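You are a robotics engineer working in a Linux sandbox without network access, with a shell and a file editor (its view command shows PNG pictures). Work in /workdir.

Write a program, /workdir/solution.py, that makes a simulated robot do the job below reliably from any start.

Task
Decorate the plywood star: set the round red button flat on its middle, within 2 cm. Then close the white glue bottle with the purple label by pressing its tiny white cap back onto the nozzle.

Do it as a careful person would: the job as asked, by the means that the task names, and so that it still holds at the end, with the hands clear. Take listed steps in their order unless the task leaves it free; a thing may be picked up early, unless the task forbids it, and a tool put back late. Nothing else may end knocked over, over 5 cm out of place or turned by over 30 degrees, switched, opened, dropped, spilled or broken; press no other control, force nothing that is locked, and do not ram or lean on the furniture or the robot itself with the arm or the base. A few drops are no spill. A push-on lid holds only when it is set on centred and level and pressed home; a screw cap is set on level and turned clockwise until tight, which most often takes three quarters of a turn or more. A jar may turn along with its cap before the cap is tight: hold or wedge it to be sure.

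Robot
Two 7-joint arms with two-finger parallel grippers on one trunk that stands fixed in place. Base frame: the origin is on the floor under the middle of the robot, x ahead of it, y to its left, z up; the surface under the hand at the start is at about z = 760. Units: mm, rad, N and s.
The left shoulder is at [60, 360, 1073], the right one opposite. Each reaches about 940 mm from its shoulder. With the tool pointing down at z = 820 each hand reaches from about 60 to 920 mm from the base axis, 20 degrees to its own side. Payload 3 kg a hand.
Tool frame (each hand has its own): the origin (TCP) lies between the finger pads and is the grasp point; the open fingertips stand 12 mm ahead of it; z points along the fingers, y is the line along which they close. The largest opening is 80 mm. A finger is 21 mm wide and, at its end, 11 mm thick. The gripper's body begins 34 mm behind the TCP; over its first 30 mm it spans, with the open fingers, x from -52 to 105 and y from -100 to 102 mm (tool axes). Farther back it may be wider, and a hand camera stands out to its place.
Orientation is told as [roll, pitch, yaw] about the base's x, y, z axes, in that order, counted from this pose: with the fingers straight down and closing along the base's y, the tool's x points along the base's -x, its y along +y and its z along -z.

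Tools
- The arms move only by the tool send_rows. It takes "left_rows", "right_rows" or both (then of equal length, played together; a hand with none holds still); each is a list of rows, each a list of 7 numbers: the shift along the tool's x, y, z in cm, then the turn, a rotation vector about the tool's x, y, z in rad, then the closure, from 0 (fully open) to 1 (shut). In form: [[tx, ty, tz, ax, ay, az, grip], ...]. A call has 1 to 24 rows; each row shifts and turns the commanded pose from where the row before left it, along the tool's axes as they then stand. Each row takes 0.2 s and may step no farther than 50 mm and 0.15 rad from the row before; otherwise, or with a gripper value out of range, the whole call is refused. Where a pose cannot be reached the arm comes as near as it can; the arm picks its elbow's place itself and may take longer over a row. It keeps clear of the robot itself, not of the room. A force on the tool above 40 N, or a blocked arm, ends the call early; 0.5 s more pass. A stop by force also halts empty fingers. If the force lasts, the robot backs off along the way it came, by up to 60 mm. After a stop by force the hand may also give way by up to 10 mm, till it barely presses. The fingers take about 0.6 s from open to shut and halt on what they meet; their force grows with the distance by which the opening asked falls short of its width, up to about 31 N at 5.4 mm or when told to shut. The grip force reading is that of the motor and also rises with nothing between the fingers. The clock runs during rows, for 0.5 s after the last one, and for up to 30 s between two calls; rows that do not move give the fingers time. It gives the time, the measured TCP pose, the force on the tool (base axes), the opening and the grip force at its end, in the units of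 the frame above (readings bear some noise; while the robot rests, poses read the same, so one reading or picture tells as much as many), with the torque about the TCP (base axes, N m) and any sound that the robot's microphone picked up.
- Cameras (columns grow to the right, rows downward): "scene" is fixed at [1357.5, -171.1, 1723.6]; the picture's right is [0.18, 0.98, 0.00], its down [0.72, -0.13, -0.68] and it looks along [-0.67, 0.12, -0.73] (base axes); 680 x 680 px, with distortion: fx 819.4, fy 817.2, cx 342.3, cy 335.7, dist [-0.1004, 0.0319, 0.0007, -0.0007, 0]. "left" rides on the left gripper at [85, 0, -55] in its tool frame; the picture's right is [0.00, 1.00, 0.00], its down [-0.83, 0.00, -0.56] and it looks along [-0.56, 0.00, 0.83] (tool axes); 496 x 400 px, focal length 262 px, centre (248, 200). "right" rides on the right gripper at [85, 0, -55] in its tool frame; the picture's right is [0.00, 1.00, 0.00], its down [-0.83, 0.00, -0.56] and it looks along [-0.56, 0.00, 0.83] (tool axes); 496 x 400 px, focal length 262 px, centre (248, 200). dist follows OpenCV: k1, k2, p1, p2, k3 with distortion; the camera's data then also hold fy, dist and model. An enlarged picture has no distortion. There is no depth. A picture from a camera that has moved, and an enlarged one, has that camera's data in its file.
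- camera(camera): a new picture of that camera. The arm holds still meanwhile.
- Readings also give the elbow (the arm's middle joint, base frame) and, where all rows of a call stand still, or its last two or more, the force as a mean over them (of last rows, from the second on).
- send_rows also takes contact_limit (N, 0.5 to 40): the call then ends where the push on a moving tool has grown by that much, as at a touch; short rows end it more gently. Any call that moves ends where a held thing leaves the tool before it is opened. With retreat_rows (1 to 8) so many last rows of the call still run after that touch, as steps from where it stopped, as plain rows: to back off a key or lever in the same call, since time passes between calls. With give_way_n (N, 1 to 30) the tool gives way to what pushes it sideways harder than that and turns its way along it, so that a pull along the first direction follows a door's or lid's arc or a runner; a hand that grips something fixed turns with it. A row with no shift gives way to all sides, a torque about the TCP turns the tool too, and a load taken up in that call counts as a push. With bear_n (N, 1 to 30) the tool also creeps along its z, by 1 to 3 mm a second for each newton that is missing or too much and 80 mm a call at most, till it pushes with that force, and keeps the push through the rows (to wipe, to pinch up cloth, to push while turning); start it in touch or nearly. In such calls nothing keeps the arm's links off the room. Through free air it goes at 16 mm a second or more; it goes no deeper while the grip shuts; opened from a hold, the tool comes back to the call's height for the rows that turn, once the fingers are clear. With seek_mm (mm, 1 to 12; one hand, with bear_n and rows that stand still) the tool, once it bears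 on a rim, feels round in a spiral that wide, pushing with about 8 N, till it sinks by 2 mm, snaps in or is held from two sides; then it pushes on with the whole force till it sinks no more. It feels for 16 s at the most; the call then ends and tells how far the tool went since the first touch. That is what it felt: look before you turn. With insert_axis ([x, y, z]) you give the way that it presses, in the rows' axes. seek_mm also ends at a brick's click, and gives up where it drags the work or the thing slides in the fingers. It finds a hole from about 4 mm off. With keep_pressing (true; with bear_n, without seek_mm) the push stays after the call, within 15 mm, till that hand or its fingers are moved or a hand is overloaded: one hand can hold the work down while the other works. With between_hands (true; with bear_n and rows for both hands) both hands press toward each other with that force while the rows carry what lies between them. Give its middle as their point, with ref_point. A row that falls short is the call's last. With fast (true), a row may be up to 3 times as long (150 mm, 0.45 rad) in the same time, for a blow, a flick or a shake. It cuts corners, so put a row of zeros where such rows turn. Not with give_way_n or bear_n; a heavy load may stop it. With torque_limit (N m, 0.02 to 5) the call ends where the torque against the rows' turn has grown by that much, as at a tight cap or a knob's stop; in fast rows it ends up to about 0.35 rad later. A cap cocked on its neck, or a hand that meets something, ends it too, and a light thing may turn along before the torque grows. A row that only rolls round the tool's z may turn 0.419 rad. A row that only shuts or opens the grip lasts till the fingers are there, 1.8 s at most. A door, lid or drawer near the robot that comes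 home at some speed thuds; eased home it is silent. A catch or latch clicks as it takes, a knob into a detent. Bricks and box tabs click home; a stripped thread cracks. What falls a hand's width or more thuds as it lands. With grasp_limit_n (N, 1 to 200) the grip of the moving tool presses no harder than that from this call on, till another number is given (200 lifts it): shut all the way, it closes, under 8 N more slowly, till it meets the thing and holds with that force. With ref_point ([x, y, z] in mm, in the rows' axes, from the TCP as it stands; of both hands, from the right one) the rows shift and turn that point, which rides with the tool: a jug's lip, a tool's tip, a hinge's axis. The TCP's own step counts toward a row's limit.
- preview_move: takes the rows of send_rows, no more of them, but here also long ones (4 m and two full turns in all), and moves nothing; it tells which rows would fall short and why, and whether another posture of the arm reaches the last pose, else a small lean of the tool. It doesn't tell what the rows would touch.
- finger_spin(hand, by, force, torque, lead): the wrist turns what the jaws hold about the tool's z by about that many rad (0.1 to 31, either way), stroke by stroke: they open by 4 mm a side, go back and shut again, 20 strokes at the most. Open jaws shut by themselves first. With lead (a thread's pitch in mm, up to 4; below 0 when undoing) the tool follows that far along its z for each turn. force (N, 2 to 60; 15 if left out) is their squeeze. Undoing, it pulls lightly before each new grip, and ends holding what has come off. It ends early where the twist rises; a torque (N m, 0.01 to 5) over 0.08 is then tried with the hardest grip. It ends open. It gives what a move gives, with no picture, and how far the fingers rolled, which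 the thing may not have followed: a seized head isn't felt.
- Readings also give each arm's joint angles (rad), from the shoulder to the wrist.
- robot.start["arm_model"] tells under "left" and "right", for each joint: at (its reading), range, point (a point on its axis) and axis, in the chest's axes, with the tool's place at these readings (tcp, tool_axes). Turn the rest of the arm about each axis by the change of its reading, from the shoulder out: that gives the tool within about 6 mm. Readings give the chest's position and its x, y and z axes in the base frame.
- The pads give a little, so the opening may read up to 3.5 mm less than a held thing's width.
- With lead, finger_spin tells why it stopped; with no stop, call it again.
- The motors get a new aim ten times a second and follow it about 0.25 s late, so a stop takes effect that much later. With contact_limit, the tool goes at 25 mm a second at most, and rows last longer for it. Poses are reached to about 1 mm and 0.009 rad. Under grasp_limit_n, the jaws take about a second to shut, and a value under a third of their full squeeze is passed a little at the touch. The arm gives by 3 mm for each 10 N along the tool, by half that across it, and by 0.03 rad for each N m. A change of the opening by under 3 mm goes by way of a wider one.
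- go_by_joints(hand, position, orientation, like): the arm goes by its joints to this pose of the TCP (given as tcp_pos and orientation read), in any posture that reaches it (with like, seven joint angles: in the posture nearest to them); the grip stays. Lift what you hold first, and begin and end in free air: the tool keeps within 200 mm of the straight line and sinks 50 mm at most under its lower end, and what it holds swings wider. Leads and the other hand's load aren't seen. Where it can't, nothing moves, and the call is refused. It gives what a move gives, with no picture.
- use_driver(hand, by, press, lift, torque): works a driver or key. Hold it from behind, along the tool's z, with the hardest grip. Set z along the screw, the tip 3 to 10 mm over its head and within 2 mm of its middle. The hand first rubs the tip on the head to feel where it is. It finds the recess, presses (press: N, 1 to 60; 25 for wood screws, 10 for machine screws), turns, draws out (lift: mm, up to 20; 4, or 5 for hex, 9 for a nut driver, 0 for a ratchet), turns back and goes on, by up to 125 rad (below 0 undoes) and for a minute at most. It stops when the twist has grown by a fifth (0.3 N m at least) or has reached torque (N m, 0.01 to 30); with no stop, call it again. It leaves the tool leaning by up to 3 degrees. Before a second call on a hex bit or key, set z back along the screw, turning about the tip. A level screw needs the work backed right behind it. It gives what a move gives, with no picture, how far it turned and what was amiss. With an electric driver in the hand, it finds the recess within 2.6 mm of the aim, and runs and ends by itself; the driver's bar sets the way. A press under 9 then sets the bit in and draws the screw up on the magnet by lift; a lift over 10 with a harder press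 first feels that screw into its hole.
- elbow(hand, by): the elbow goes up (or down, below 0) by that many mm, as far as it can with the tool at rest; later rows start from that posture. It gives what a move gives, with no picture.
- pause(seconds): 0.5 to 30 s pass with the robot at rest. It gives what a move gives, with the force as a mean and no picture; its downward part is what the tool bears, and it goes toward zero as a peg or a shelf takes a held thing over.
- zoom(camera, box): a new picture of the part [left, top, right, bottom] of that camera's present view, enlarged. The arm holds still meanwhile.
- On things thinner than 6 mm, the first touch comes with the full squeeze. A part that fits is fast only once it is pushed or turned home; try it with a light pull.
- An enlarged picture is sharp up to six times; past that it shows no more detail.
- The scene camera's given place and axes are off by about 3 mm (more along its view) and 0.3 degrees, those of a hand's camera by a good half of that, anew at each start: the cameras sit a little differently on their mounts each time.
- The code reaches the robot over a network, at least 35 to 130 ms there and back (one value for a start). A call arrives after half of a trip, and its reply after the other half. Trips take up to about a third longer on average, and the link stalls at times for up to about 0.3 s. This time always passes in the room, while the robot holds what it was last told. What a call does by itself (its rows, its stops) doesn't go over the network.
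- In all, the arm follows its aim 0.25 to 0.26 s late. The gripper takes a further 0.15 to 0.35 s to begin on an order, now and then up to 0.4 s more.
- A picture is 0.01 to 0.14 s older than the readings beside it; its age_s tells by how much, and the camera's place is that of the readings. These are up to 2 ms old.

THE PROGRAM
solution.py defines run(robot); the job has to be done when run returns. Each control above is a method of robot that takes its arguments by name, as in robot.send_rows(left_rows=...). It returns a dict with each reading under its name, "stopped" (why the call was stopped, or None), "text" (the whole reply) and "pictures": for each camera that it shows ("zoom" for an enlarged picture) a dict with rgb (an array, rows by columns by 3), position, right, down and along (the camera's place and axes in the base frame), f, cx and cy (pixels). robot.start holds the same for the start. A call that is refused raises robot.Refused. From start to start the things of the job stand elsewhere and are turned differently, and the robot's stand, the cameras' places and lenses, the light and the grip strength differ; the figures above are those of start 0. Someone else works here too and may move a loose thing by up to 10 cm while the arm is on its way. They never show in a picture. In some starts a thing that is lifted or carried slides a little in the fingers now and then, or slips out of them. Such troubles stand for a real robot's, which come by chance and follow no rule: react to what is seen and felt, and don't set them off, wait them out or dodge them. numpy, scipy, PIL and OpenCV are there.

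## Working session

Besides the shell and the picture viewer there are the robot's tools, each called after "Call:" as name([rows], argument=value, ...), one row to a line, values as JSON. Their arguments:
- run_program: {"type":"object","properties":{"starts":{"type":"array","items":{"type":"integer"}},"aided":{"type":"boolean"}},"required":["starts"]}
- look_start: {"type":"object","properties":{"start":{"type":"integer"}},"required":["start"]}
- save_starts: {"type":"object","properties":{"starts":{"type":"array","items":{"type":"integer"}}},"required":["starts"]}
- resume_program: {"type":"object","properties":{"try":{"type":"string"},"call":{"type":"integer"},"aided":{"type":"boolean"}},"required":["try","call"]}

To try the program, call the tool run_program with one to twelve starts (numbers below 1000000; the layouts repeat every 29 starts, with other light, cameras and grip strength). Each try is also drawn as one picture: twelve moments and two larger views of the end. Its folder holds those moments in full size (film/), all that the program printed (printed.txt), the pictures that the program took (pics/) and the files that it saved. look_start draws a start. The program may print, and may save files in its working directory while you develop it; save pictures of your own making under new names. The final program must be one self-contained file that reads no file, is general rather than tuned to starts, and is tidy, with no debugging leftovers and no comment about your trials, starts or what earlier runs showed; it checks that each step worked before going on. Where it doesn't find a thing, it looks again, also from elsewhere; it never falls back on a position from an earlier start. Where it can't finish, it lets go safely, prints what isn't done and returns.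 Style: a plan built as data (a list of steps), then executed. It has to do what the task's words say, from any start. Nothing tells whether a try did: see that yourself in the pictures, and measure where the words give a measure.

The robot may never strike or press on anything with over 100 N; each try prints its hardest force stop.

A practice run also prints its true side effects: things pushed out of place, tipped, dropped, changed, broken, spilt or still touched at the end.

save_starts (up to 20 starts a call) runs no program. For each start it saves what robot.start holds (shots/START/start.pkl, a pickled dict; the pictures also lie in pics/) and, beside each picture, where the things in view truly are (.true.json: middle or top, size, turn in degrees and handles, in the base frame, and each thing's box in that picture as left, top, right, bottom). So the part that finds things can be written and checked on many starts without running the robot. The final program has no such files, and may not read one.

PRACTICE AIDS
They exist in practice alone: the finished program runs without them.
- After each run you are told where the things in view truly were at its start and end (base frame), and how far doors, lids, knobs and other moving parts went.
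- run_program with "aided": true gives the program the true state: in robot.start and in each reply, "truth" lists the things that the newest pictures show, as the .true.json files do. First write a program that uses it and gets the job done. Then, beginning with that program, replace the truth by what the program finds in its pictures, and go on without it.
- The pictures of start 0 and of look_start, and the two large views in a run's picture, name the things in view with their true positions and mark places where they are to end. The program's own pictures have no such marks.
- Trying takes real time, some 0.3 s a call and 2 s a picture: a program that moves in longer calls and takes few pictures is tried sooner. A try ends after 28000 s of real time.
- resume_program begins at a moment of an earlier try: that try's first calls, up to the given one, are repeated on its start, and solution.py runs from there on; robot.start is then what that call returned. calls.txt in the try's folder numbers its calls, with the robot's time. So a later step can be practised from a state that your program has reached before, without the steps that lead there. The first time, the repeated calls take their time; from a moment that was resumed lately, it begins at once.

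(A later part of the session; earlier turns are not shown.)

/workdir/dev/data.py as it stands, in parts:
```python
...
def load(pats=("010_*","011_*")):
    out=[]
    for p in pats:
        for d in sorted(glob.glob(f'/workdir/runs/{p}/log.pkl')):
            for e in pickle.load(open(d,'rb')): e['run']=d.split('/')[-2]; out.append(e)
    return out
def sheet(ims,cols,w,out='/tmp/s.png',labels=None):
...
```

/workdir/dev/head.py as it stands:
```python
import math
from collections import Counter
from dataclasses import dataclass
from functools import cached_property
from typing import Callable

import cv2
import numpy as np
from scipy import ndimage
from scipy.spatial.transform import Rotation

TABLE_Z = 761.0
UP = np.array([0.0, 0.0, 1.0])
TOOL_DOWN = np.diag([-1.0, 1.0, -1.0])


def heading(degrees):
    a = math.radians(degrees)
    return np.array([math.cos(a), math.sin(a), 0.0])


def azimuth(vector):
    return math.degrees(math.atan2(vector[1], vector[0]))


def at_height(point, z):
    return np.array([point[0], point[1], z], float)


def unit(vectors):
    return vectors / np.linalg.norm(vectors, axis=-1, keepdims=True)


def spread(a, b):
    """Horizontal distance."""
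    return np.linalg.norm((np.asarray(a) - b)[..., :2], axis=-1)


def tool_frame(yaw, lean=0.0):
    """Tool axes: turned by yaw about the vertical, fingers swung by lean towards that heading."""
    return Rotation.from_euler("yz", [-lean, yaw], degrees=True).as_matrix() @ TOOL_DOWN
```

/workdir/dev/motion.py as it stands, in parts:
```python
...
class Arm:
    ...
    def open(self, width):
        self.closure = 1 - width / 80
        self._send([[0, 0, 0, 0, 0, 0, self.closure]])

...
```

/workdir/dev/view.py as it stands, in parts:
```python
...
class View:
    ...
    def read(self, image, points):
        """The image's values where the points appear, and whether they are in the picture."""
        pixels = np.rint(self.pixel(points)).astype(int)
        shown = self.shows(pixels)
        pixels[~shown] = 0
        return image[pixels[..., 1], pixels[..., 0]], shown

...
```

```bash
cd /workdir; sed -n 260,620p dev/job.py; cat dev/debug.py dev/lib.py dev/build.sh
```

```text
            yaws = arm.yaws((self.bottle + goal) / 2, azimuth(goal - self.bottle), 180) or [arm.yaw]
            self.travel(arm, at_height(self.bottle, SAFE_Z), min(yaws, key=lambda yaw: abs(yaw - arm.yaw)), 0)
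            self.see_bottle()
            if spread(self.bottle, goal) < 10:
                return
            self.bottle_home = self.bottle if self.bottle_home is None else self.bottle_home
            lift = 4.0 if self.track_clutter(goal) < 0.15 else 20.0
            arm.move(at_height(self.bottle, SAFE_Z))
            if arm.move(self.bottle + COLLAR_GRIP * UP, step=5, touch=5):
                raise Setback("the hand came down on the bottle")
            try:
                arm.grip(15)
                arm.expect_width(*COLLAR_WIDTHS, "bottle")
                arm.move(arm.aim + lift * UP, step=2)
                arm.move(at_height(goal, arm.aim[2]), step=8)
                arm.expect_width(*COLLAR_WIDTHS, "bottle")
                self.bottle = goal
            finally:
                if arm.width > COLLAR_WIDTHS[0]:
                    arm.feel_down(self.bottle[2] + COLLAR_GRIP)
                arm.open(BOTTLE_OPENING)
                self.rise(arm, SAFE_Z)
            self.see_bottle()
            if spread(self.bottle, goal) < 10:
                return
        raise Setback("the bottle did not get to its place")

    def find_the_bottle(self):
        self.bottle = self.seek(find_bottle, "bottle", self.left, self.bottle)

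    def suits_capping(self, foot):
        return (self.left.reaches(at_height(foot, SAFE_Z), 0, 0)
                and self.right.reaches(watching_place(foot), SIDE_YAW, WATCH_LEAN, spare=5)
                and self.room(capping_place(foot) - 30 * UP, *SIDE_TURN[-1], with_bottle=False) > 15)

    def make_room(self):
        """Choose how to take the cap, and move the bottle if it stands in the way of that."""
        self.grasp = self.choose_cap_grasp()
        hand = self.grasp.tcp, tool_frame(self.grasp.yaw, self.grasp.lean)
        if bottle_gap(self.bottle, *hand) > 8 and self.suits_capping(self.bottle):
            return
        options = []
        for spot in level_grid(self.bottle, 160, 8.0, self.bottle[2]).reshape(-1, 3):
            gap = bottle_gap(spot, *hand)
            passing = spread(np.linspace(self.bottle, spot, 30), self.cap.place).min()
            if gap > 15 and spread(spot, self.star) > 75 and passing > min(spread(self.bottle, self.cap.place) - 1, 32):
                cost = spread(spot, self.bottle) / 60 + max(0, 25 - gap) / 15
                cost += 25 * self.ground.clutter(spot + BOTTLE_FOOT).mean() + 8 * self.track_clutter(spot)
                options.append((cost, spot))
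        spot = next((spot for _, spot in sorted(options, key=lambda option: option[0]) if self.suits_capping(spot)), None)
        if spot is None:
            raise Setback("there is no free place for the bottle")
        self.move_bottle(spot)

    def return_bottle(self):
        if self.bottle_home is not None and spread(self.bottle, self.bottle_home) > 12:
            self.move_bottle(self.bottle_home)

    # ------------------------------------------------------------ the cap

    def cap_sights(self, centre):
        """Close pictures from changing sides: of the centre first, then of the parts of the table around it."""
        arm = self.left
        for middle in [centre] + [centre + 190 * heading(a) for a in range(0, 360, 60)]:
            for turn in (-150, 0) if middle is centre else (0,):
                self.look_down(arm, middle - 30 * heading(arm.bearing(middle) + turn), LOOK_Z, arm.bearing(middle) + turn)
                yield arm.camera.close_up(middle, 125), middle
            yield self.scene.close_up(middle, 140), middle

    def see_cap(self, place):
        caps = find_caps(self.left.camera.close_up(place, 25), place, 18, 0.25, self.level_at(place))
        return caps[0] if caps and caps[0].score > 0.45 else None

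    def find_the_cap(self):
        arm = self.left
        centre = at_height(self.cap.place if self.cap else self.bottle, TABLE_Z)
        arm.open(80)
        views, refuted = self.scan(arm, (centre + self.bottle) / 2), []
        for view, middle in self.cap_sights(centre):
            views.append(view)
            for guess in find_caps(view, middle, 150)[:3]:
                if guess.score < 0.5 or any(spread(guess.place, place) < 6 for place in refuted):
                    continue
                towards_bottle = azimuth(self.bottle - guess.place)
                yaws = arm.yaws(guess.place, 0, 10)
                hidden = spread(guess.place, self.bottle) < 70
                yaw = max(yaws, key=lambda y: heading(y) @ heading(towards_bottle if hidden else arm.yaw))
                self.look_down(arm, guess.place, SAFE_Z, yaw)
                self.cap = self.see_cap(guess.place)
                if self.cap:
                    if self.cap.axis @ at_height(self.cap.place - self.bottle, 0) < 0:
                        self.cap.axis = -self.cap.axis
                    self.ground = Ground(views[:5], (self.cap.place + self.bottle) / 2, 280)
                    return
                refuted.append(guess.place)
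        raise Setback("the cap is nowhere to be seen")

    def choose_cap_grasp(self):
        """Across the lying cap with its closed end to the camera; failing that, any hold good enough to move it."""
        arm, cap = self.left, self.cap
        standing = abs(cap.axis[2]) > 0.5
        if not standing and not any(spread(where, cap.place) < 15 for where, _, _ in self.snags[-2:-1]):
            yaws = arm.yaws(cap.place, azimuth(-cap.axis), 360)
            grasp = self.choose_grasp(arm, cap.place, yaws, (0,), with_bottle=False)
            if grasp:
                grasp.for_capping = True
                return grasp
        for every in (15,) if standing else (90, 15):
            yaws = arm.yaws(cap.place, azimuth(cap.axis), every)
            for with_bottle in (True, False):
                leans = TIPPING_LEANS if standing else (0, 15, -15, -27, -38)
                grasp = self.choose_grasp(arm, cap.place, yaws, leans, CAP_OPENING, self.ground, with_bottle)
                if grasp:
                    return grasp
        raise Setback("the hand cannot get at the cap")

    def hover_over_cap(self):
        """Look at the cap from just above, in the chosen grasp; tells whether its open end faces the camera."""
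        arm, grasp, before = self.left, self.grasp, self.cap
        arm.open(CAP_OPENING)
        self.travel(arm, grasp.tcp + 36 * UP, grasp.yaw, grasp.lean)
        view = arm.camera.close_up(before.place, 22)
        caps = find_caps(view, before.place, 15, 0.25, self.level_at(before.place))
        if not caps or caps[0].score < 0.4 or abs(caps[0].axis @ before.axis) < 0.9:
            raise Setback("the cap does not lie as it did")
        self.cap = Match(caps[0].place, caps[0].axis * np.sign(caps[0].axis @ before.axis), caps[0].score)
        return grasp.for_capping and shows_bore(view, self.cap)

    def pick_cap(self):
        if self.hover_over_cap():
            self.cap.axis = -self.cap.axis
            self.make_room()
            if self.hover_over_cap():
                raise Setback("both ends of the cap look open")
        yaw = self.grasp.yaw
        if self.grasp.for_capping:
            yaw += (azimuth(-self.cap.axis) - yaw + 180) % 360 - 180
        self.pinch(self.left, self.cap.place, yaw, CAP_WIDTHS, "cap")

    def lay_cap_down(self):
        """Put a cap that is held unfit for capping on its side on bare ground."""
        arm = self.left
        lean = sum(TIPPING_LEANS) - self.grasp.lean if abs(self.cap.axis[2]) > 0.5 else 0.0
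        here = at_height(arm.aim, TABLE_Z + 1)
        spots = level_grid(here, 160, 16.0, here[2]).reshape(-1, 3)
        costs = spread(spots, here) / 100 + 20 * self.ground.clutter(spots[:, None] + 1.2 * BOTTLE_FOOT).mean(axis=1)
        for spot in spots[np.argsort(costs)]:
            yaws = [yaw for yaw in arm.yaws(spot, 0, 15) if 45 < abs(yaw - self.grasp.yaw) < 100]
            place = arm.reaches(spot, 0, 0, spare=40) and self.choose_grasp(arm, spot, yaws, (lean,))
            if place:
                self.travel(arm, place.tcp + 30 * UP, place.yaw, place.lean, lowest=LOW_Z)
                self.cap.place = spot
                arm.feel_down(place.tcp[2])
                arm.open(CAP_OPENING)
                return
        raise Setback("there is no free place to lay the cap")

    def watch_bottle(self):
        """Point the right camera at the nozzle, following the bottle if it has been moved."""
        self.right.open(80)
        for _ in range(3):
            self.right.move(watching_place(self.bottle), SIDE_YAW, WATCH_LEAN)
            match = find_bottle(self.right.camera.picture())
            if not match or not self.suits_capping(match.place) and spread(match.place, self.bottle) > 15:
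                break
            moved, self.bottle = spread(match.place, self.bottle), match.place
            if moved < 15:
                return
        raise Setback("the bottle is not where it was")

    def carry_cap(self):
        """Turn the hand sideways, so that the cap's mouth points down, and bring it over the nozzle."""
        arm = self.left
        if not self.grasp.for_capping:
            raise Setback("the cap has to be laid down and taken again")
        arm.grip(25)
        self.rise(arm, TURN_Z)
        for yaw, lean in SIDE_TURN:
            arm.expect_width(*CAP_WIDTHS, "cap")
            self.cap.place = arm.position
            arm.move(at_height(self.bottle + 60 * heading(SIDE_YAW), TURN_Z), yaw, lean)
        self.watch_bottle()
        arm.move(at_height(capping_place(self.bottle), TURN_Z))
        if arm.move(capping_place(self.bottle), step=5, touch=4):
            raise Setback("the hand came down on the bottle")
        arm.expect_width(*CAP_WIDTHS, "cap")

    def measure_cap(self, cameras):
        """The held cap and the bottle's foot, from pictures made to agree on where the nozzle is."""
        arm, views, foot = self.left, [], None
        for camera in cameras:
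            view = camera.close_up(self.bottle + (BOTTLE_HEIGHT + 7) * UP, 30 if camera.arm is self.right else 20)
            spans = [8 * heading(SIDE_YAW + 90), 8 * heading(SIDE_YAW)]
            nozzle = match_shape([view], NOZZLE, self.bottle, spans, 0.6)
            if nozzle.score < 0.25:
                raise Setback("the nozzle is not under the cap")
            foot = nozzle.place if foot is None else foot
            view.eye += foot - nozzle.place
            views.append(view)
        up, across, forward = arm.axes.T
        spans = [10 * up, 6 * across] + [11 * forward] * (len(views) > 1)
        cap = match_shape(views, CAP, arm.position + 5 * forward, spans, 1.0, up, across, 45)
        if cap.score < 0.3:
            raise Setback("the cap is not seen in the fingers")
        return cap, foot

    def aim_cap(self):
        """Make the cap upright and centre its mouth over the nozzle. Gives the TCP at which the two would meet."""
        arm = self.left
        cap, foot = self.measure_cap([self.right.camera])
        sideways = heading(SIDE_YAW + 90)
        arm.settle(arm.position + sideways * ((foot - cap.place) @ sideways))
        for _ in range(5):
            cap, foot = self.measure_cap([self.left.camera, self.right.camera])
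            tilt = math.degrees(math.asin(cap.axis @ heading(SIDE_YAW)))
            lean = float(np.clip(arm.lean + tilt, -96, -55))
            if abs(arm.lean + tilt - lean) > 14:
                raise Setback("the cap sits askew in the fingers")
            if abs(lean - arm.lean) > 7:
                arm.move(arm.aim + 3 * UP, lean=lean)
                continue
            miss = foot + BOTTLE_HEIGHT * UP - (cap.place - CAP_LENGTH / 2 * cap.axis)
            if spread(miss, 0) < 2.0:
                return arm.position + miss
            arm.settle(arm.position + miss + 16 * UP)
        raise Setback("the cap does not come to rest over the nozzle")

    def push_down(self, lowest, forces):
        """Press in short rows, harder each time, till the cap is heard to snap."""
        arm = self.left
        for force in forces:
            if self.snapped or arm.aim[2] < lowest + 0.5:
                return
            arm.move(at_height(arm.aim, lowest), step=0.5, touch=force)
            self.snapped = "snap" in (arm.reply.get("heard") or "")

    def press_cap(self):
        arm, self.snapped = self.left, False
        for _ in range(4):
            meeting = self.aim_cap()
            arm.settle(meeting + 2.5 * UP)
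            if not arm.move(arm.aim - 7 * UP, step=0.6, touch=2):
                break
            arm.move(arm.aim + 16 * UP, step=4)
        else:
            raise Setback("the cap keeps landing on its rim")
        try:
            lowest = max(meeting[2] - 17, self.bottle[2] + COLLAR_HEIGHT + FINGER_WIDTH / 2 + 1)
            self.push_down(lowest, (10, 14, 18, 24))
        finally:
            arm.open(30)
            arm.move(arm.aim + 45 * heading(SIDE_YAW), step=10)

    def cap_height(self, view):
        """How far the cap on the nozzle stands above its home; None if no cap is seen there."""
        across, along = unit(np.cross(view.axes[2], UP)), unit(at_height(view.axes[2], 0))
        neck = match_shape([view], NECK, self.bottle, [8 * across, 8 * along], 0.6)
        cap = match_shape([view], CAP, neck.place + (CAP_HOME + 2) * UP, [1.5 * across, 5 * UP], 0.5)
        return cap.place[2] - neck.place[2] - CAP_HOME if min(neck.score, cap.score) > 0.35 else None

    def confirm_cap(self):
        """See that the cap is home; one that only sits on the nozzle is pressed with the side of the shut fingers."""
        arm = self.left
        for attempt in range(4):
            height = self.cap_height(self.right.camera.close_up(self.bottle + 110 * UP, 30))
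            if height is None:
                raise Setback("the cap is not on the nozzle")
            if height < (1.5 if self.snapped else 0.7) and (self.snapped or attempt):
                self.capped = True
                return
            self.snapped = False
            top = self.bottle + (CAP_HOME + height + CAP_LENGTH / 2 + FINGER_WIDTH / 2) * UP
            arm.grip(25)
            arm.move(at_height(arm.aim, top[2] + 8), *SIDE_TURN[-1])
            arm.move(top + 8 * UP + 2 * heading(SIDE_YAW), step=10)
            self.push_down(top[2] - height - 8, (10, 16, 24))
            arm.move(arm.aim + 8 * UP, step=4)
            arm.move(arm.aim + 45 * heading(SIDE_YAW), step=15)
        raise Setback("the cap does not go home")

    # ------------------------------------------------------------ the end

    def look_over(self):
        self.look_down(self.left, self.bottle - 60 * heading(self.left.bearing(self.bottle)), SAFE_Z)
        if self.cap_height(self.left.camera.close_up(self.bottle + 110 * UP, 30)) is None:
            self.capped = False
            raise Setback("the cap is not on the bottle")
        self.look_down(self.left, self.star, SAFE_Z)
        self.check_button(self.left.camera.close_up(self.star, 70))
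        self.retire(self.left)

    def let_go(self):
        """Set down whatever is held and take both hands clear."""
        for arm in (self.right, self.left):
            try:
                if arm.holds:
                    self.travel(arm, at_height(arm.aim, SAFE_Z), arm.yaw if arm.lean > -45 else SIDE_TURN[0][0], 0)
                    arm.feel_down(TABLE_Z + FINGER_LENGTH)
                    arm.open(arm.width + 14)
                self.retire(arm)
            except Setback as trouble:
                print(f"The {arm.name} hand could not be cleared: {trouble}")


# ---------------------------------------------------------------- the plan


@dataclass(frozen=True)
class Step:
    name: str
    action: Callable
    back_to: str
    skip: Callable = lambda job: False
    tries: int = 6


def has_button(job):
    return job.right.holds


def is_capped(job):
    return job.capped


PLAN = [
    Step("find the star", Job.find_the_star, "find the star", tries=2),
    Step("find the button", Job.find_the_button, "find the button", has_button, tries=2),
    Step("pick up the button", Job.pick_button, "find the button", has_button, tries=10),
    Step("set the button on the star", Job.set_button, "find the star"),
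    Step("find the bottle", Job.find_the_bottle, "find the bottle", tries=2),
    Step("lay down a badly held cap", Job.lay_cap_down, "find the bottle", lambda job: not job.left.holds),
    Step("find the cap", Job.find_the_cap, "find the bottle", is_capped, tries=2),
    Step("make room beside the cap", Job.make_room, "find the bottle", is_capped),
    Step("pick up the cap", Job.pick_cap, "find the bottle", is_capped, tries=10),
    Step("bring the cap over the nozzle", Job.carry_cap, "find the bottle", is_capped, tries=10),
    Step("press the cap on", Job.press_cap, "find the bottle", is_capped),
    Step("make sure that the cap is home", Job.confirm_cap, "find the bottle", is_capped),
    Step("put the bottle back", Job.return_bottle, "find the bottle"),
    Step("look the work over", Job.look_over, "find the star", tries=3),
]


def run(robot):
    job, setbacks, index = Job(robot), Counter(), 0
    names = [step.name for step in PLAN]
    while index < len(PLAN):
        step = PLAN[index]
        try:
            if not step.skip(job):
                step.action(job)
            index += 1
        except (Setback, robot.Refused) as trouble:
            print(f"Could not {step.name}: {trouble}.")
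            setbacks[step.name] += 1
            if setbacks[step.name] >= step.tries:
                job.let_go()
                print("Not done: " + "; ".join(names[index:]) + ".")
                return
            index = names.index(step.back_to)
    print("The button lies on the star and the glue bottle is closed.")


# ======== development only
import pickle, traceback, sys, time
LOG, TRUTH, STATE = [], {}, {"step": ""}
def tp(n): return np.array(TRUTH[n]["centre"], float) if n in TRUTH else np.full(3, np.nan)
class Spy:
    def __init__(self, robot):
        self.r, self.start, self.Refused, self.last, self.calls = robot, robot.start, robot.Refused, robot.start, 0
        self.note(robot.start)
    def note(self, r):
        for t in r.get("truth", []): TRUTH[t["name"]] = t
    def shot(self, r, cam):
        self.note(r); self.calls += 1
        f = sys._getframe(3); who = f.f_code.co_name
        LOG.append(dict(step=STATE["step"], tag=who, cam=cam, pic=list(r["pictures"].values())[0], truth=dict(TRUTH), call=self.calls,
                        white=white_of(self.start["pictures"][cam]), pose={a.name: (a.position, a.axes, a.width) for a in (STATE["job"].left, STATE["job"].right)}))
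        return r
    def camera(self, camera): return self.shot(self.r.camera(camera=camera), camera)
    def zoom(self, camera, box): return self.shot(self.r.zoom(camera=camera, box=box), camera)
    def send_rows(self, **k):
        self.last = self.r.send_rows(**k); self.calls += 1
        if self.last.get("heard"): say("heard", self.last["heard"])
        return self.last
NOTES = []
def say(*a):
    with np.printoptions(precision=1, suppress=True): NOTES.append(" ".join(f"{v:.2f}" if isinstance(v, float) else str(v) for v in a))
def spy_on(cls, name, fmt):
    f = getattr(cls, name)
    def g(self, *a, **k):
        r = f(self, *a, **k); say("   ", name, *fmt(self, a, r)); return r
    setattr(cls, name, g)
spy_on(Job, "choose_cap_grasp", lambda j, a, r: (r.tcp, r.yaw, r.lean, r.for_capping))
spy_on(Job, "see_cap", lambda j, a, r: (a[0], r and (r.place.round(1), r.axis.round(2), round(float(r.score), 2)), "true", tp("glue cap")))
spy_on(Job, "hover_over_cap", lambda j, a, r: (r, j.cap.place, j.cap.score, "true", tp("glue cap")))
spy_on(Job, "see_button", lambda j, a, r: (j.button, "true", tp("button"), j.right.yaw, j.right.lean))
spy_on(Job, "see_bottle", lambda j, a, r: (j.bottle, "true", tp("glue bottle")))
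spy_on(Job, "measure_cap", lambda j, a, r: ("rel", r[0].place - r[1], "true", tp("glue cap") - at_height(tp("glue bottle"), 762), "tilt", math.degrees(math.asin(r[0].axis @ heading(105))), "score", r[0].score, "intool", j.left.axes.T @ (r[0].place - j.left.position)))
spy_on(Job, "cap_height", lambda j, a, r: (r, "true", tp("glue cap")))
spy_on(Job, "push_down", lambda j, a, r: (j.snapped, j.left.position, a[0]))
spy_on(Arm, "feel_down", lambda m, a, r: (r, m.yaw, m.lean, m.reply[m.name + "_ft_force"]))
spy_on(Arm, "grip", lambda m, a, r: (m.width,))
spy_on(Arm, "settle", lambda m, a, r: (m.position - a[0],))
def wrap(step):
    def action(job):
        STATE["job"], STATE["step"] = job, step.name
        say(f"{step.name} [call {job.left.robot.calls}, t={job.left.robot.last['clock']}]")
        try: (HOOKS.get(step.name) or (lambda job, act: act(job)))(job, step.action)
        except Setback as e: say("  SETBACK", e); raise
    return Step(step.name, action, step.back_to, step.skip, step.tries)
HOOKS = {}
PLAN = [wrap(s) for s in PLAN]
real_run = run
def run(robot):
    try: real_run(Spy(robot))
    except Exception: print(traceback.format_exc()[-700:])
    finally:
        pickle.dump(LOG, open("log.pkl", "wb")); open("notes.txt", "w").write("\n".join(NOTES) + "\n")
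import sys; sys.path.insert(0,'/workdir/dev')
from data import *
import time
exec(''.join(open(f'/workdir/dev/{n}.py').read() for n in ('head','view','find') if __import__('os').path.exists(f'/workdir/dev/{n}.py')))
def draw(im,view,shape,m,col=(0,255,0)):
    p,_=shape.outline(m.place,m.axis,view.eye)
    for u in view.pixel(p): cv2.circle(im,(int(round(u[0]*4)),int(round(u[1]*4))),4,col,-1,cv2.LINE_AA,2)
def tp(e,n): return np.array(e['truth'][n]['centre'],float)
X,Y=np.eye(3)[:2]
#!/bin/bash
# usage: build.sh [extra dev files...]
cd /workdir/dev; cat head.py view.py find.py motion.py job.py "$@" > ../solution.py; python3 -m pyflakes ../solution.py 2>/dev/null; python3 -c "exec(open('../solution.py').read())"; wc -l ../solution.py
```

```bash
cd /workdir; ls runs/012_start4 runs/012_start4/film; tail -40 runs/012_start4/notes.txt | cut -c1-160; cat runs/012_start9/notes.txt; cat dev/data.py; sed -n '330,380p' runs/012_start4/calls.txt | cut -c1-220
```

```text
runs/012_start4:
calls.txt
film
film.png
log.pkl
notes.txt
pics
printed.txt
solution.py

runs/012_start4/film:
00_0s.png
01_48s.png
02_96s.png
03_162s.png
04_257s.png
05_384s.png
06_486s.png
07_603s.png
08_733s.png
09_844s.png
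10_958s.png
11_1068s.png
    see_cap [545.9 433.  766.2] None true [611.  67. 880.]
    see_cap [542.9 479.  766.2] None true [611.  67. 880.]
    see_cap [567.9 221.  766.2] None true [611.  67. 880.]
    see_cap [556.4 363.5 766.2] None true [611.  67. 880.]
    see_cap [733.9 479.  766.2] None true [611.  67. 880.]
    see_cap [758.9 221.  766.2] None true [611.  67. 880.]
    see_cap [783.4 284.  766.2] (array([772.1, 269.5, 766.2]), array([0., 1., 0.]), 0.46) true [611.  67. 880.]
make room beside the cap [call 575, t=888.9]
    choose_cap_grasp [772.1 269.5 773. ] -90.00 0 True
pick up the cap [call 575, t=888.9]
  SETBACK the cap does not lie as it did
find the bottle [call 580, t=901.6]
find the cap [call 585, t=910.2]
    see_cap [633.1 355.5 767.3] (array([630.6, 354.2, 767.3]), array([0., 0., 1.]), 0.51) true [611.  67. 880.]
make room beside the cap [call 608, t=940.3]
    choose_cap_grasp [634.4 353.2 775.3] -15.00 15.00 False
pick up the cap [call 608, t=940.3]
  SETBACK the cap does not lie as it did
find the bottle [call 612, t=949.9]
find the cap [call 617, t=957.6]
    see_cap [520.6 419.7 766.2] None true [611.  67. 880.]
    see_cap [542.6 481.2 766.2] None true [611.  67. 880.]
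    see_cap [568.1 220.7 766.2] None true [611.  67. 880.]
    see_cap [760.1 220.7 766.2] None true [611.  67. 880.]
    see_cap [783.6 283.7 766.2] (array([772.1, 269. , 766.2]), array([ 0., -1.,  0.]), 0.45) true [611.  67. 880.]
make room beside the cap [call 644, t=994.0]
    choose_cap_grasp [772.1 269.  773. ] -90.00 0 True
pick up the cap [call 644, t=994.0]
  SETBACK the cap does not lie as it did
find the bottle [call 649, t=1006.6]
find the cap [call 654, t=1014.4]
    see_cap [706.1 404.5 766.2] None true [611.  67. 880.]
    see_cap [782.1 281.5 766.2] (array([782.6, 281.5, 766.2]), array([ 0., -1.,  0.]), 0.5) true [611.  67. 880.]
make room beside the cap [call 670, t=1039.5]
    choose_cap_grasp [782.6 281.5 773. ] -90.00 0 True
pick up the cap [call 670, t=1039.5]
  SETBACK the cap does not lie as it did
find the bottle [call 675, t=1051.6]
find the cap [call 680, t=1059.4]
  SETBACK the left arm fell short
find the star [call 0, t=0.0]
find the button [call 7, t=8.3]
pick up the button [call 13, t=15.4]
    see_button [ 738.3 -206.8  763. ] true [ 739. -206.  762.] 13.51 0.00
    see_button [ 737.1 -206.3  763. ] true [ 739. -206.  762.] 10.00 0.00
    feel_down -0.80 10.00 0.00 [-1.5, 0.6, 0.0]
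    grip 20.80
set the button on the star [call 26, t=39.3]
    feel_down 0.00 10.00 0.00 [-0.7, 0.9, 0.7]
find the bottle [call 36, t=54.8]
find the cap [call 40, t=63.0]
    see_cap [790.1 134.2 767.3] (array([790.3, 134.5, 766.2]), array([0.9, 0.3, 0. ]), 0.75) true [792. 136. 766.]
make room beside the cap [call 52, t=80.1]
    choose_cap_grasp [790.3 134.5 773. ] -161.25 0 True
    see_bottle [767.1 127.  762. ] true [769. 129. 823.]
    grip 20.90
    feel_down -1.80 -174.29 0.00 [0.2, -0.4, 0.9]
    see_bottle [690.1 120.1 762. ] true [693. 122. 823.]
pick up the cap [call 64, t=99.7]
    hover_over_cap False [791.6 134.5 766.2] 0.73 true [792. 136. 766.]
    feel_down 1.20 -161.25 0.00 [-0.1, -0.3, 0.8]
    grip 8.60
bring the cap over the nozzle [call 76, t=121.9]
    grip 8.50
press the cap on [call 87, t=145.9]
    measure_cap rel [  0.6   3.2 144.1] true [  1.   1. 146.] tilt -4.08 score 0.50 intool [-0.7 -1.4  5. ]
    settle [0.6 0.6 0.2]
    measure_cap rel [  0.2   0.7 145.3] true [  0.   1. 146.] tilt -0.33 score 0.59 intool [0.3 1.8 9.2]
    settle [-0.3  0.1 -0.4]
heard snap
    push_down True [691.6 128.7 878.4] 872.50
make sure that the cap is home [call 103, t=170.1]
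    cap_height -0.75 true [692. 123. 880.]
put the bottle back [call 104, t=170.1]
    see_bottle [694.  124.7 762. ] true [692. 123. 823.]
    grip 20.50
    feel_down -0.90 2.21 0.00 [0.5, 1.0, -0.5]
    see_bottle [768.  126.9 762. ] true [766. 126. 823.]
look the work over [call 121, t=203.4]
    cap_height -1.50 true [766. 126. 880.]
import pickle, glob, numpy as np, cv2
def load(pats=("010_*","011_*")):
    out=[]
    for p in pats:
        for d in sorted(glob.glob(f'/workdir/runs/{p}/log.pkl')):
            for e in pickle.load(open(d,'rb')): e['run']=d.split('/')[-2]; out.append(e)
    return out
def sheet(ims,cols,w,out='/tmp/s.png',labels=None):
    h=max(int(i.shape[0]*w/i.shape[1]) for i in ims); rows=(len(ims)+cols-1)//cols
    W=np.zeros((rows*h,cols*w,3),np.uint8)
    for k,i in enumerate(ims):
        if i.ndim==2: i=np.dstack([i]*3)
        i=cv2.resize(np.ascontiguousarray(i),(w,int(i.shape[0]*w/i.shape[1])),interpolation=cv2.INTER_AREA)
        if labels: cv2.putText(i,str(labels[k]),(2,12),0,0.42,(0,255,255),1)
        W[k//cols*h:k//cols*h+i.shape[0],k%cols*w:k%cols*w+w]=i
    cv2.imwrite(out,W[...,::-1])
330 526.0 s send_rows
331 531.3 s send_rows
332 532.0 s send_rows
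333 532.1 s zoom
334 533.2 s send_rows
335 534.3 s send_rows
336 536.9 s send_rows
337 540.1 s send_rows
338 540.9 s send_rows
339 542.6 s send_rows
340 543.8 s send_rows
341 545.0 s send_rows
342 547.2 s send_rows
343 548.9 s send_rows
344 550.7 s send_rows
345 553.6 s send_rows
346 555.1 s send_rows
347 558.9 s send_rows
348 559.0 s camera
349 560.2 s send_rows
350 562.5 s send_rows
351 562.5 s zoom
352 563.6 s send_rows
353 564.4 s send_rows
354 565.1 s send_rows
355 565.8 s send_rows
356 566.6 s send_rows
357 566.6 s zoom
358 566.8 s zoom
359 570.3 s send_rows
360 571.0 s send_rows
361 571.9 s send_rows
362 572.7 s send_rows
363 575.6 s send_rows
364 579.7 s send_rows
365 583.6 s send_rows
366 584.7 s send_rows
367 586.3 s send_rows
368 586.3 s zoom
369 590.3 s send_rows
370 591.0 s send_rows
371 592.4 s send_rows
372 595.3 s send_rows
373 597.0 s send_rows
374 598.2 s send_rows
375 600.6 s send_rows
376 600.7 s camera
377 603.3 s send_rows
378 603.3 s camera
379 605.1 s send_rows
380 606.0 s send_rows
```

```bash
cd /workdir; cat > /tmp/a.py <<'E'
exec(open('/workdir/dev/lib.py').read())
L=load(("012_*",))
ims=[];lab=[]
for e in L:
    if e['tag'] in('confirm_cap','look_over','measure_cap','watch_bottle'):
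        ims.append(e['pic']['rgb']);lab.append(f"{e['run'][4:]} {e['call']} {e['tag']} {e['cam']}")
sheet(ims,4,380,labels=lab)
E
python3 /tmp/a.py
```

```text
(no output)
```

View /tmp/s.png

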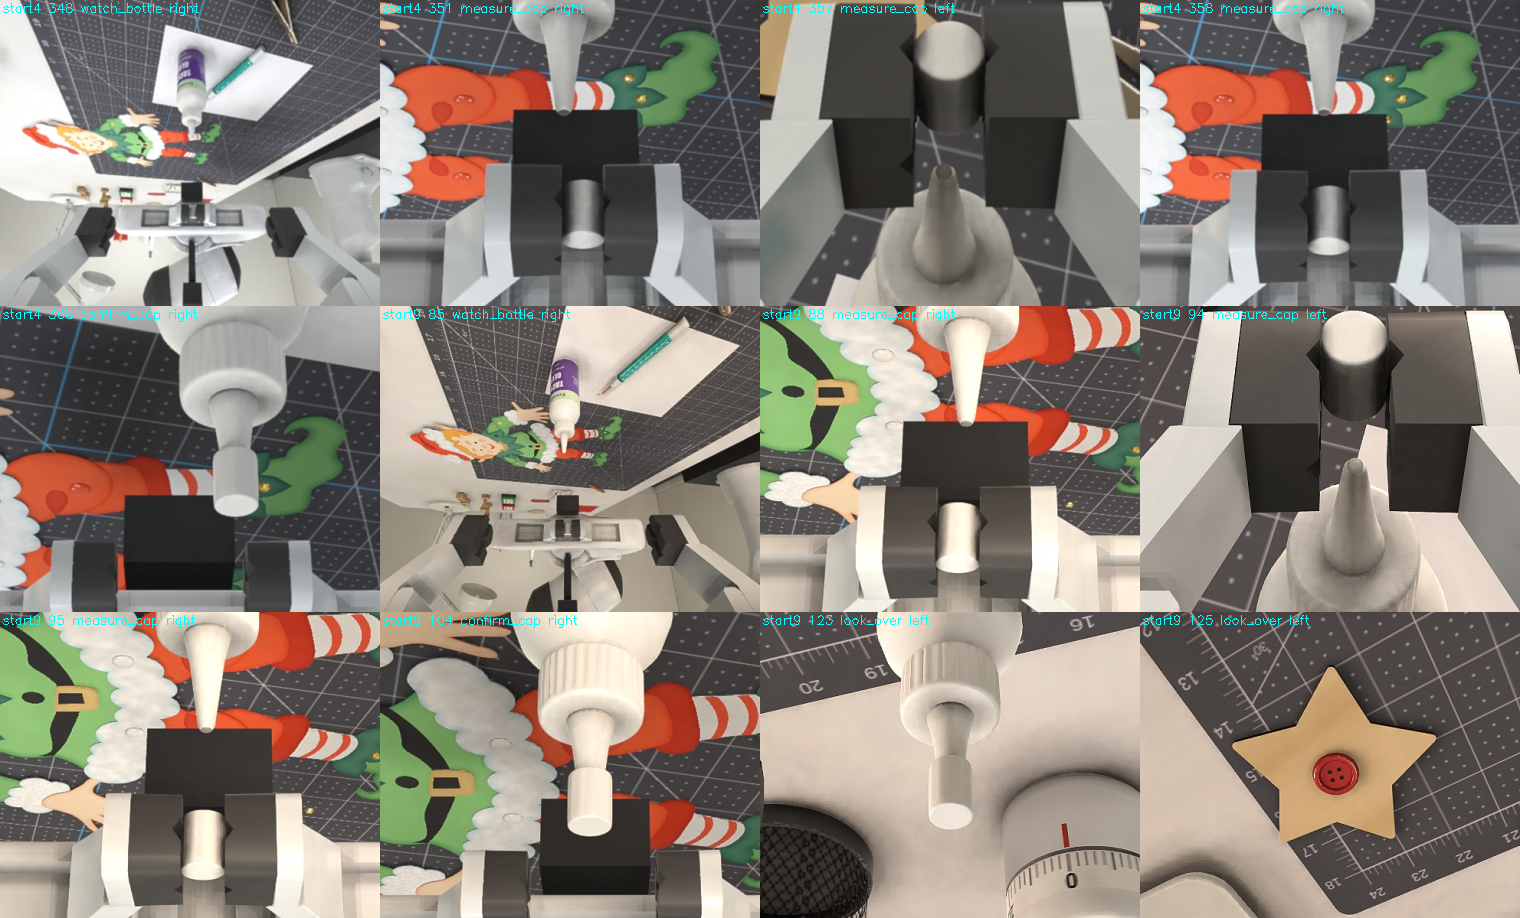

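```bash
cd /workdir; cat > /tmp/a.py <<'E'
exec(open('/workdir/dev/lib.py').read())
L=load(("012_start4",))
last=None
for e in L:
    if e['call']<380:
        t=e['truth']
        print(e['call'],e['tag'],e['cam'],'bottle',t['glue bottle']['centre'],{k:v for k,v in t['glue bottle'].items() if k not in('name','centre','box','size','top')},'cap',t['glue cap']['centre'],'L',e['pose']['left'][0],e['pose']['left'][2], 'elf', t.get('elf left forearm',{}).get('centre'))
print(L[-1]['truth'].keys())
print(L[-1]['truth']['glue bottle'])
E
python3 /tmp/a.py; cat runs/012_start4/printed.txt
```

```text
Could not set the button on the star: the button is not in the fingers.
Could not find the star: stopped in row 3 (right hand): the held thing left the tool; the commanded pose is now the measured one.
Could not set the button on the star: stopped in row 1 (right hand): the held thing left the tool; the commanded pose is now the measured one.
Could not make room beside the cap: the bottle is not where it was.
Could not bring the cap over the nozzle: stopped in row 8 (left hand): the held thing left the tool; the commanded pose is now the measured one.
Could not bring the cap over the nozzle: the cap has to be laid down and taken again.
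Could not bring the cap over the nozzle: stopped in row 4 (left hand): the held thing left the tool; the commanded pose is now the measured one.
Could not pick up the cap: the bottle is not where it was.
Could not pick up the cap: the cap does not lie as it did.
Could not make sure that the cap is home: the cap is not on the nozzle.
Could not find the bottle: the right arm fell short.
Could not pick up the cap: the cap does not lie as it did.
Could not find the cap: the cap is nowhere to be seen.
Could not pick up the cap: the cap does not lie as it did.
Could not pick up the cap: the cap does not lie as it did.
Could not pick up the cap: the cap does not lie as it did.
Could not pick up the cap: the cap does not lie as it did.
Could not pick up the cap: the cap does not lie as it did.
Could not pick up the cap: the cap does not lie as it did.
Could not find the cap: the left arm fell short.
Not done: find the cap; make room beside the cap; pick up the cap; bring the cap over the nozzle; press the cap on; make sure that the cap is home; put the bottle back; look the work over.Traceback (most recent call last):
  File "/tmp/a.py", line 7, in <module>
    print(e['call'],e['tag'],e['cam'],'bottle',t['glue bottle']['centre'],{k:v for k,v in t['glue bottle'].items() if k not in('name','centre','box','size','top')},'cap',t['glue cap']['centre'],'L',e['pose']['left'][0],e['pose']['left'][2], 'elf', t.get('elf left forearm',{}).get('centre'))
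                                                                                                                                                                          ~^^^^^^^^^^^^
KeyError: 'glue cap'
```

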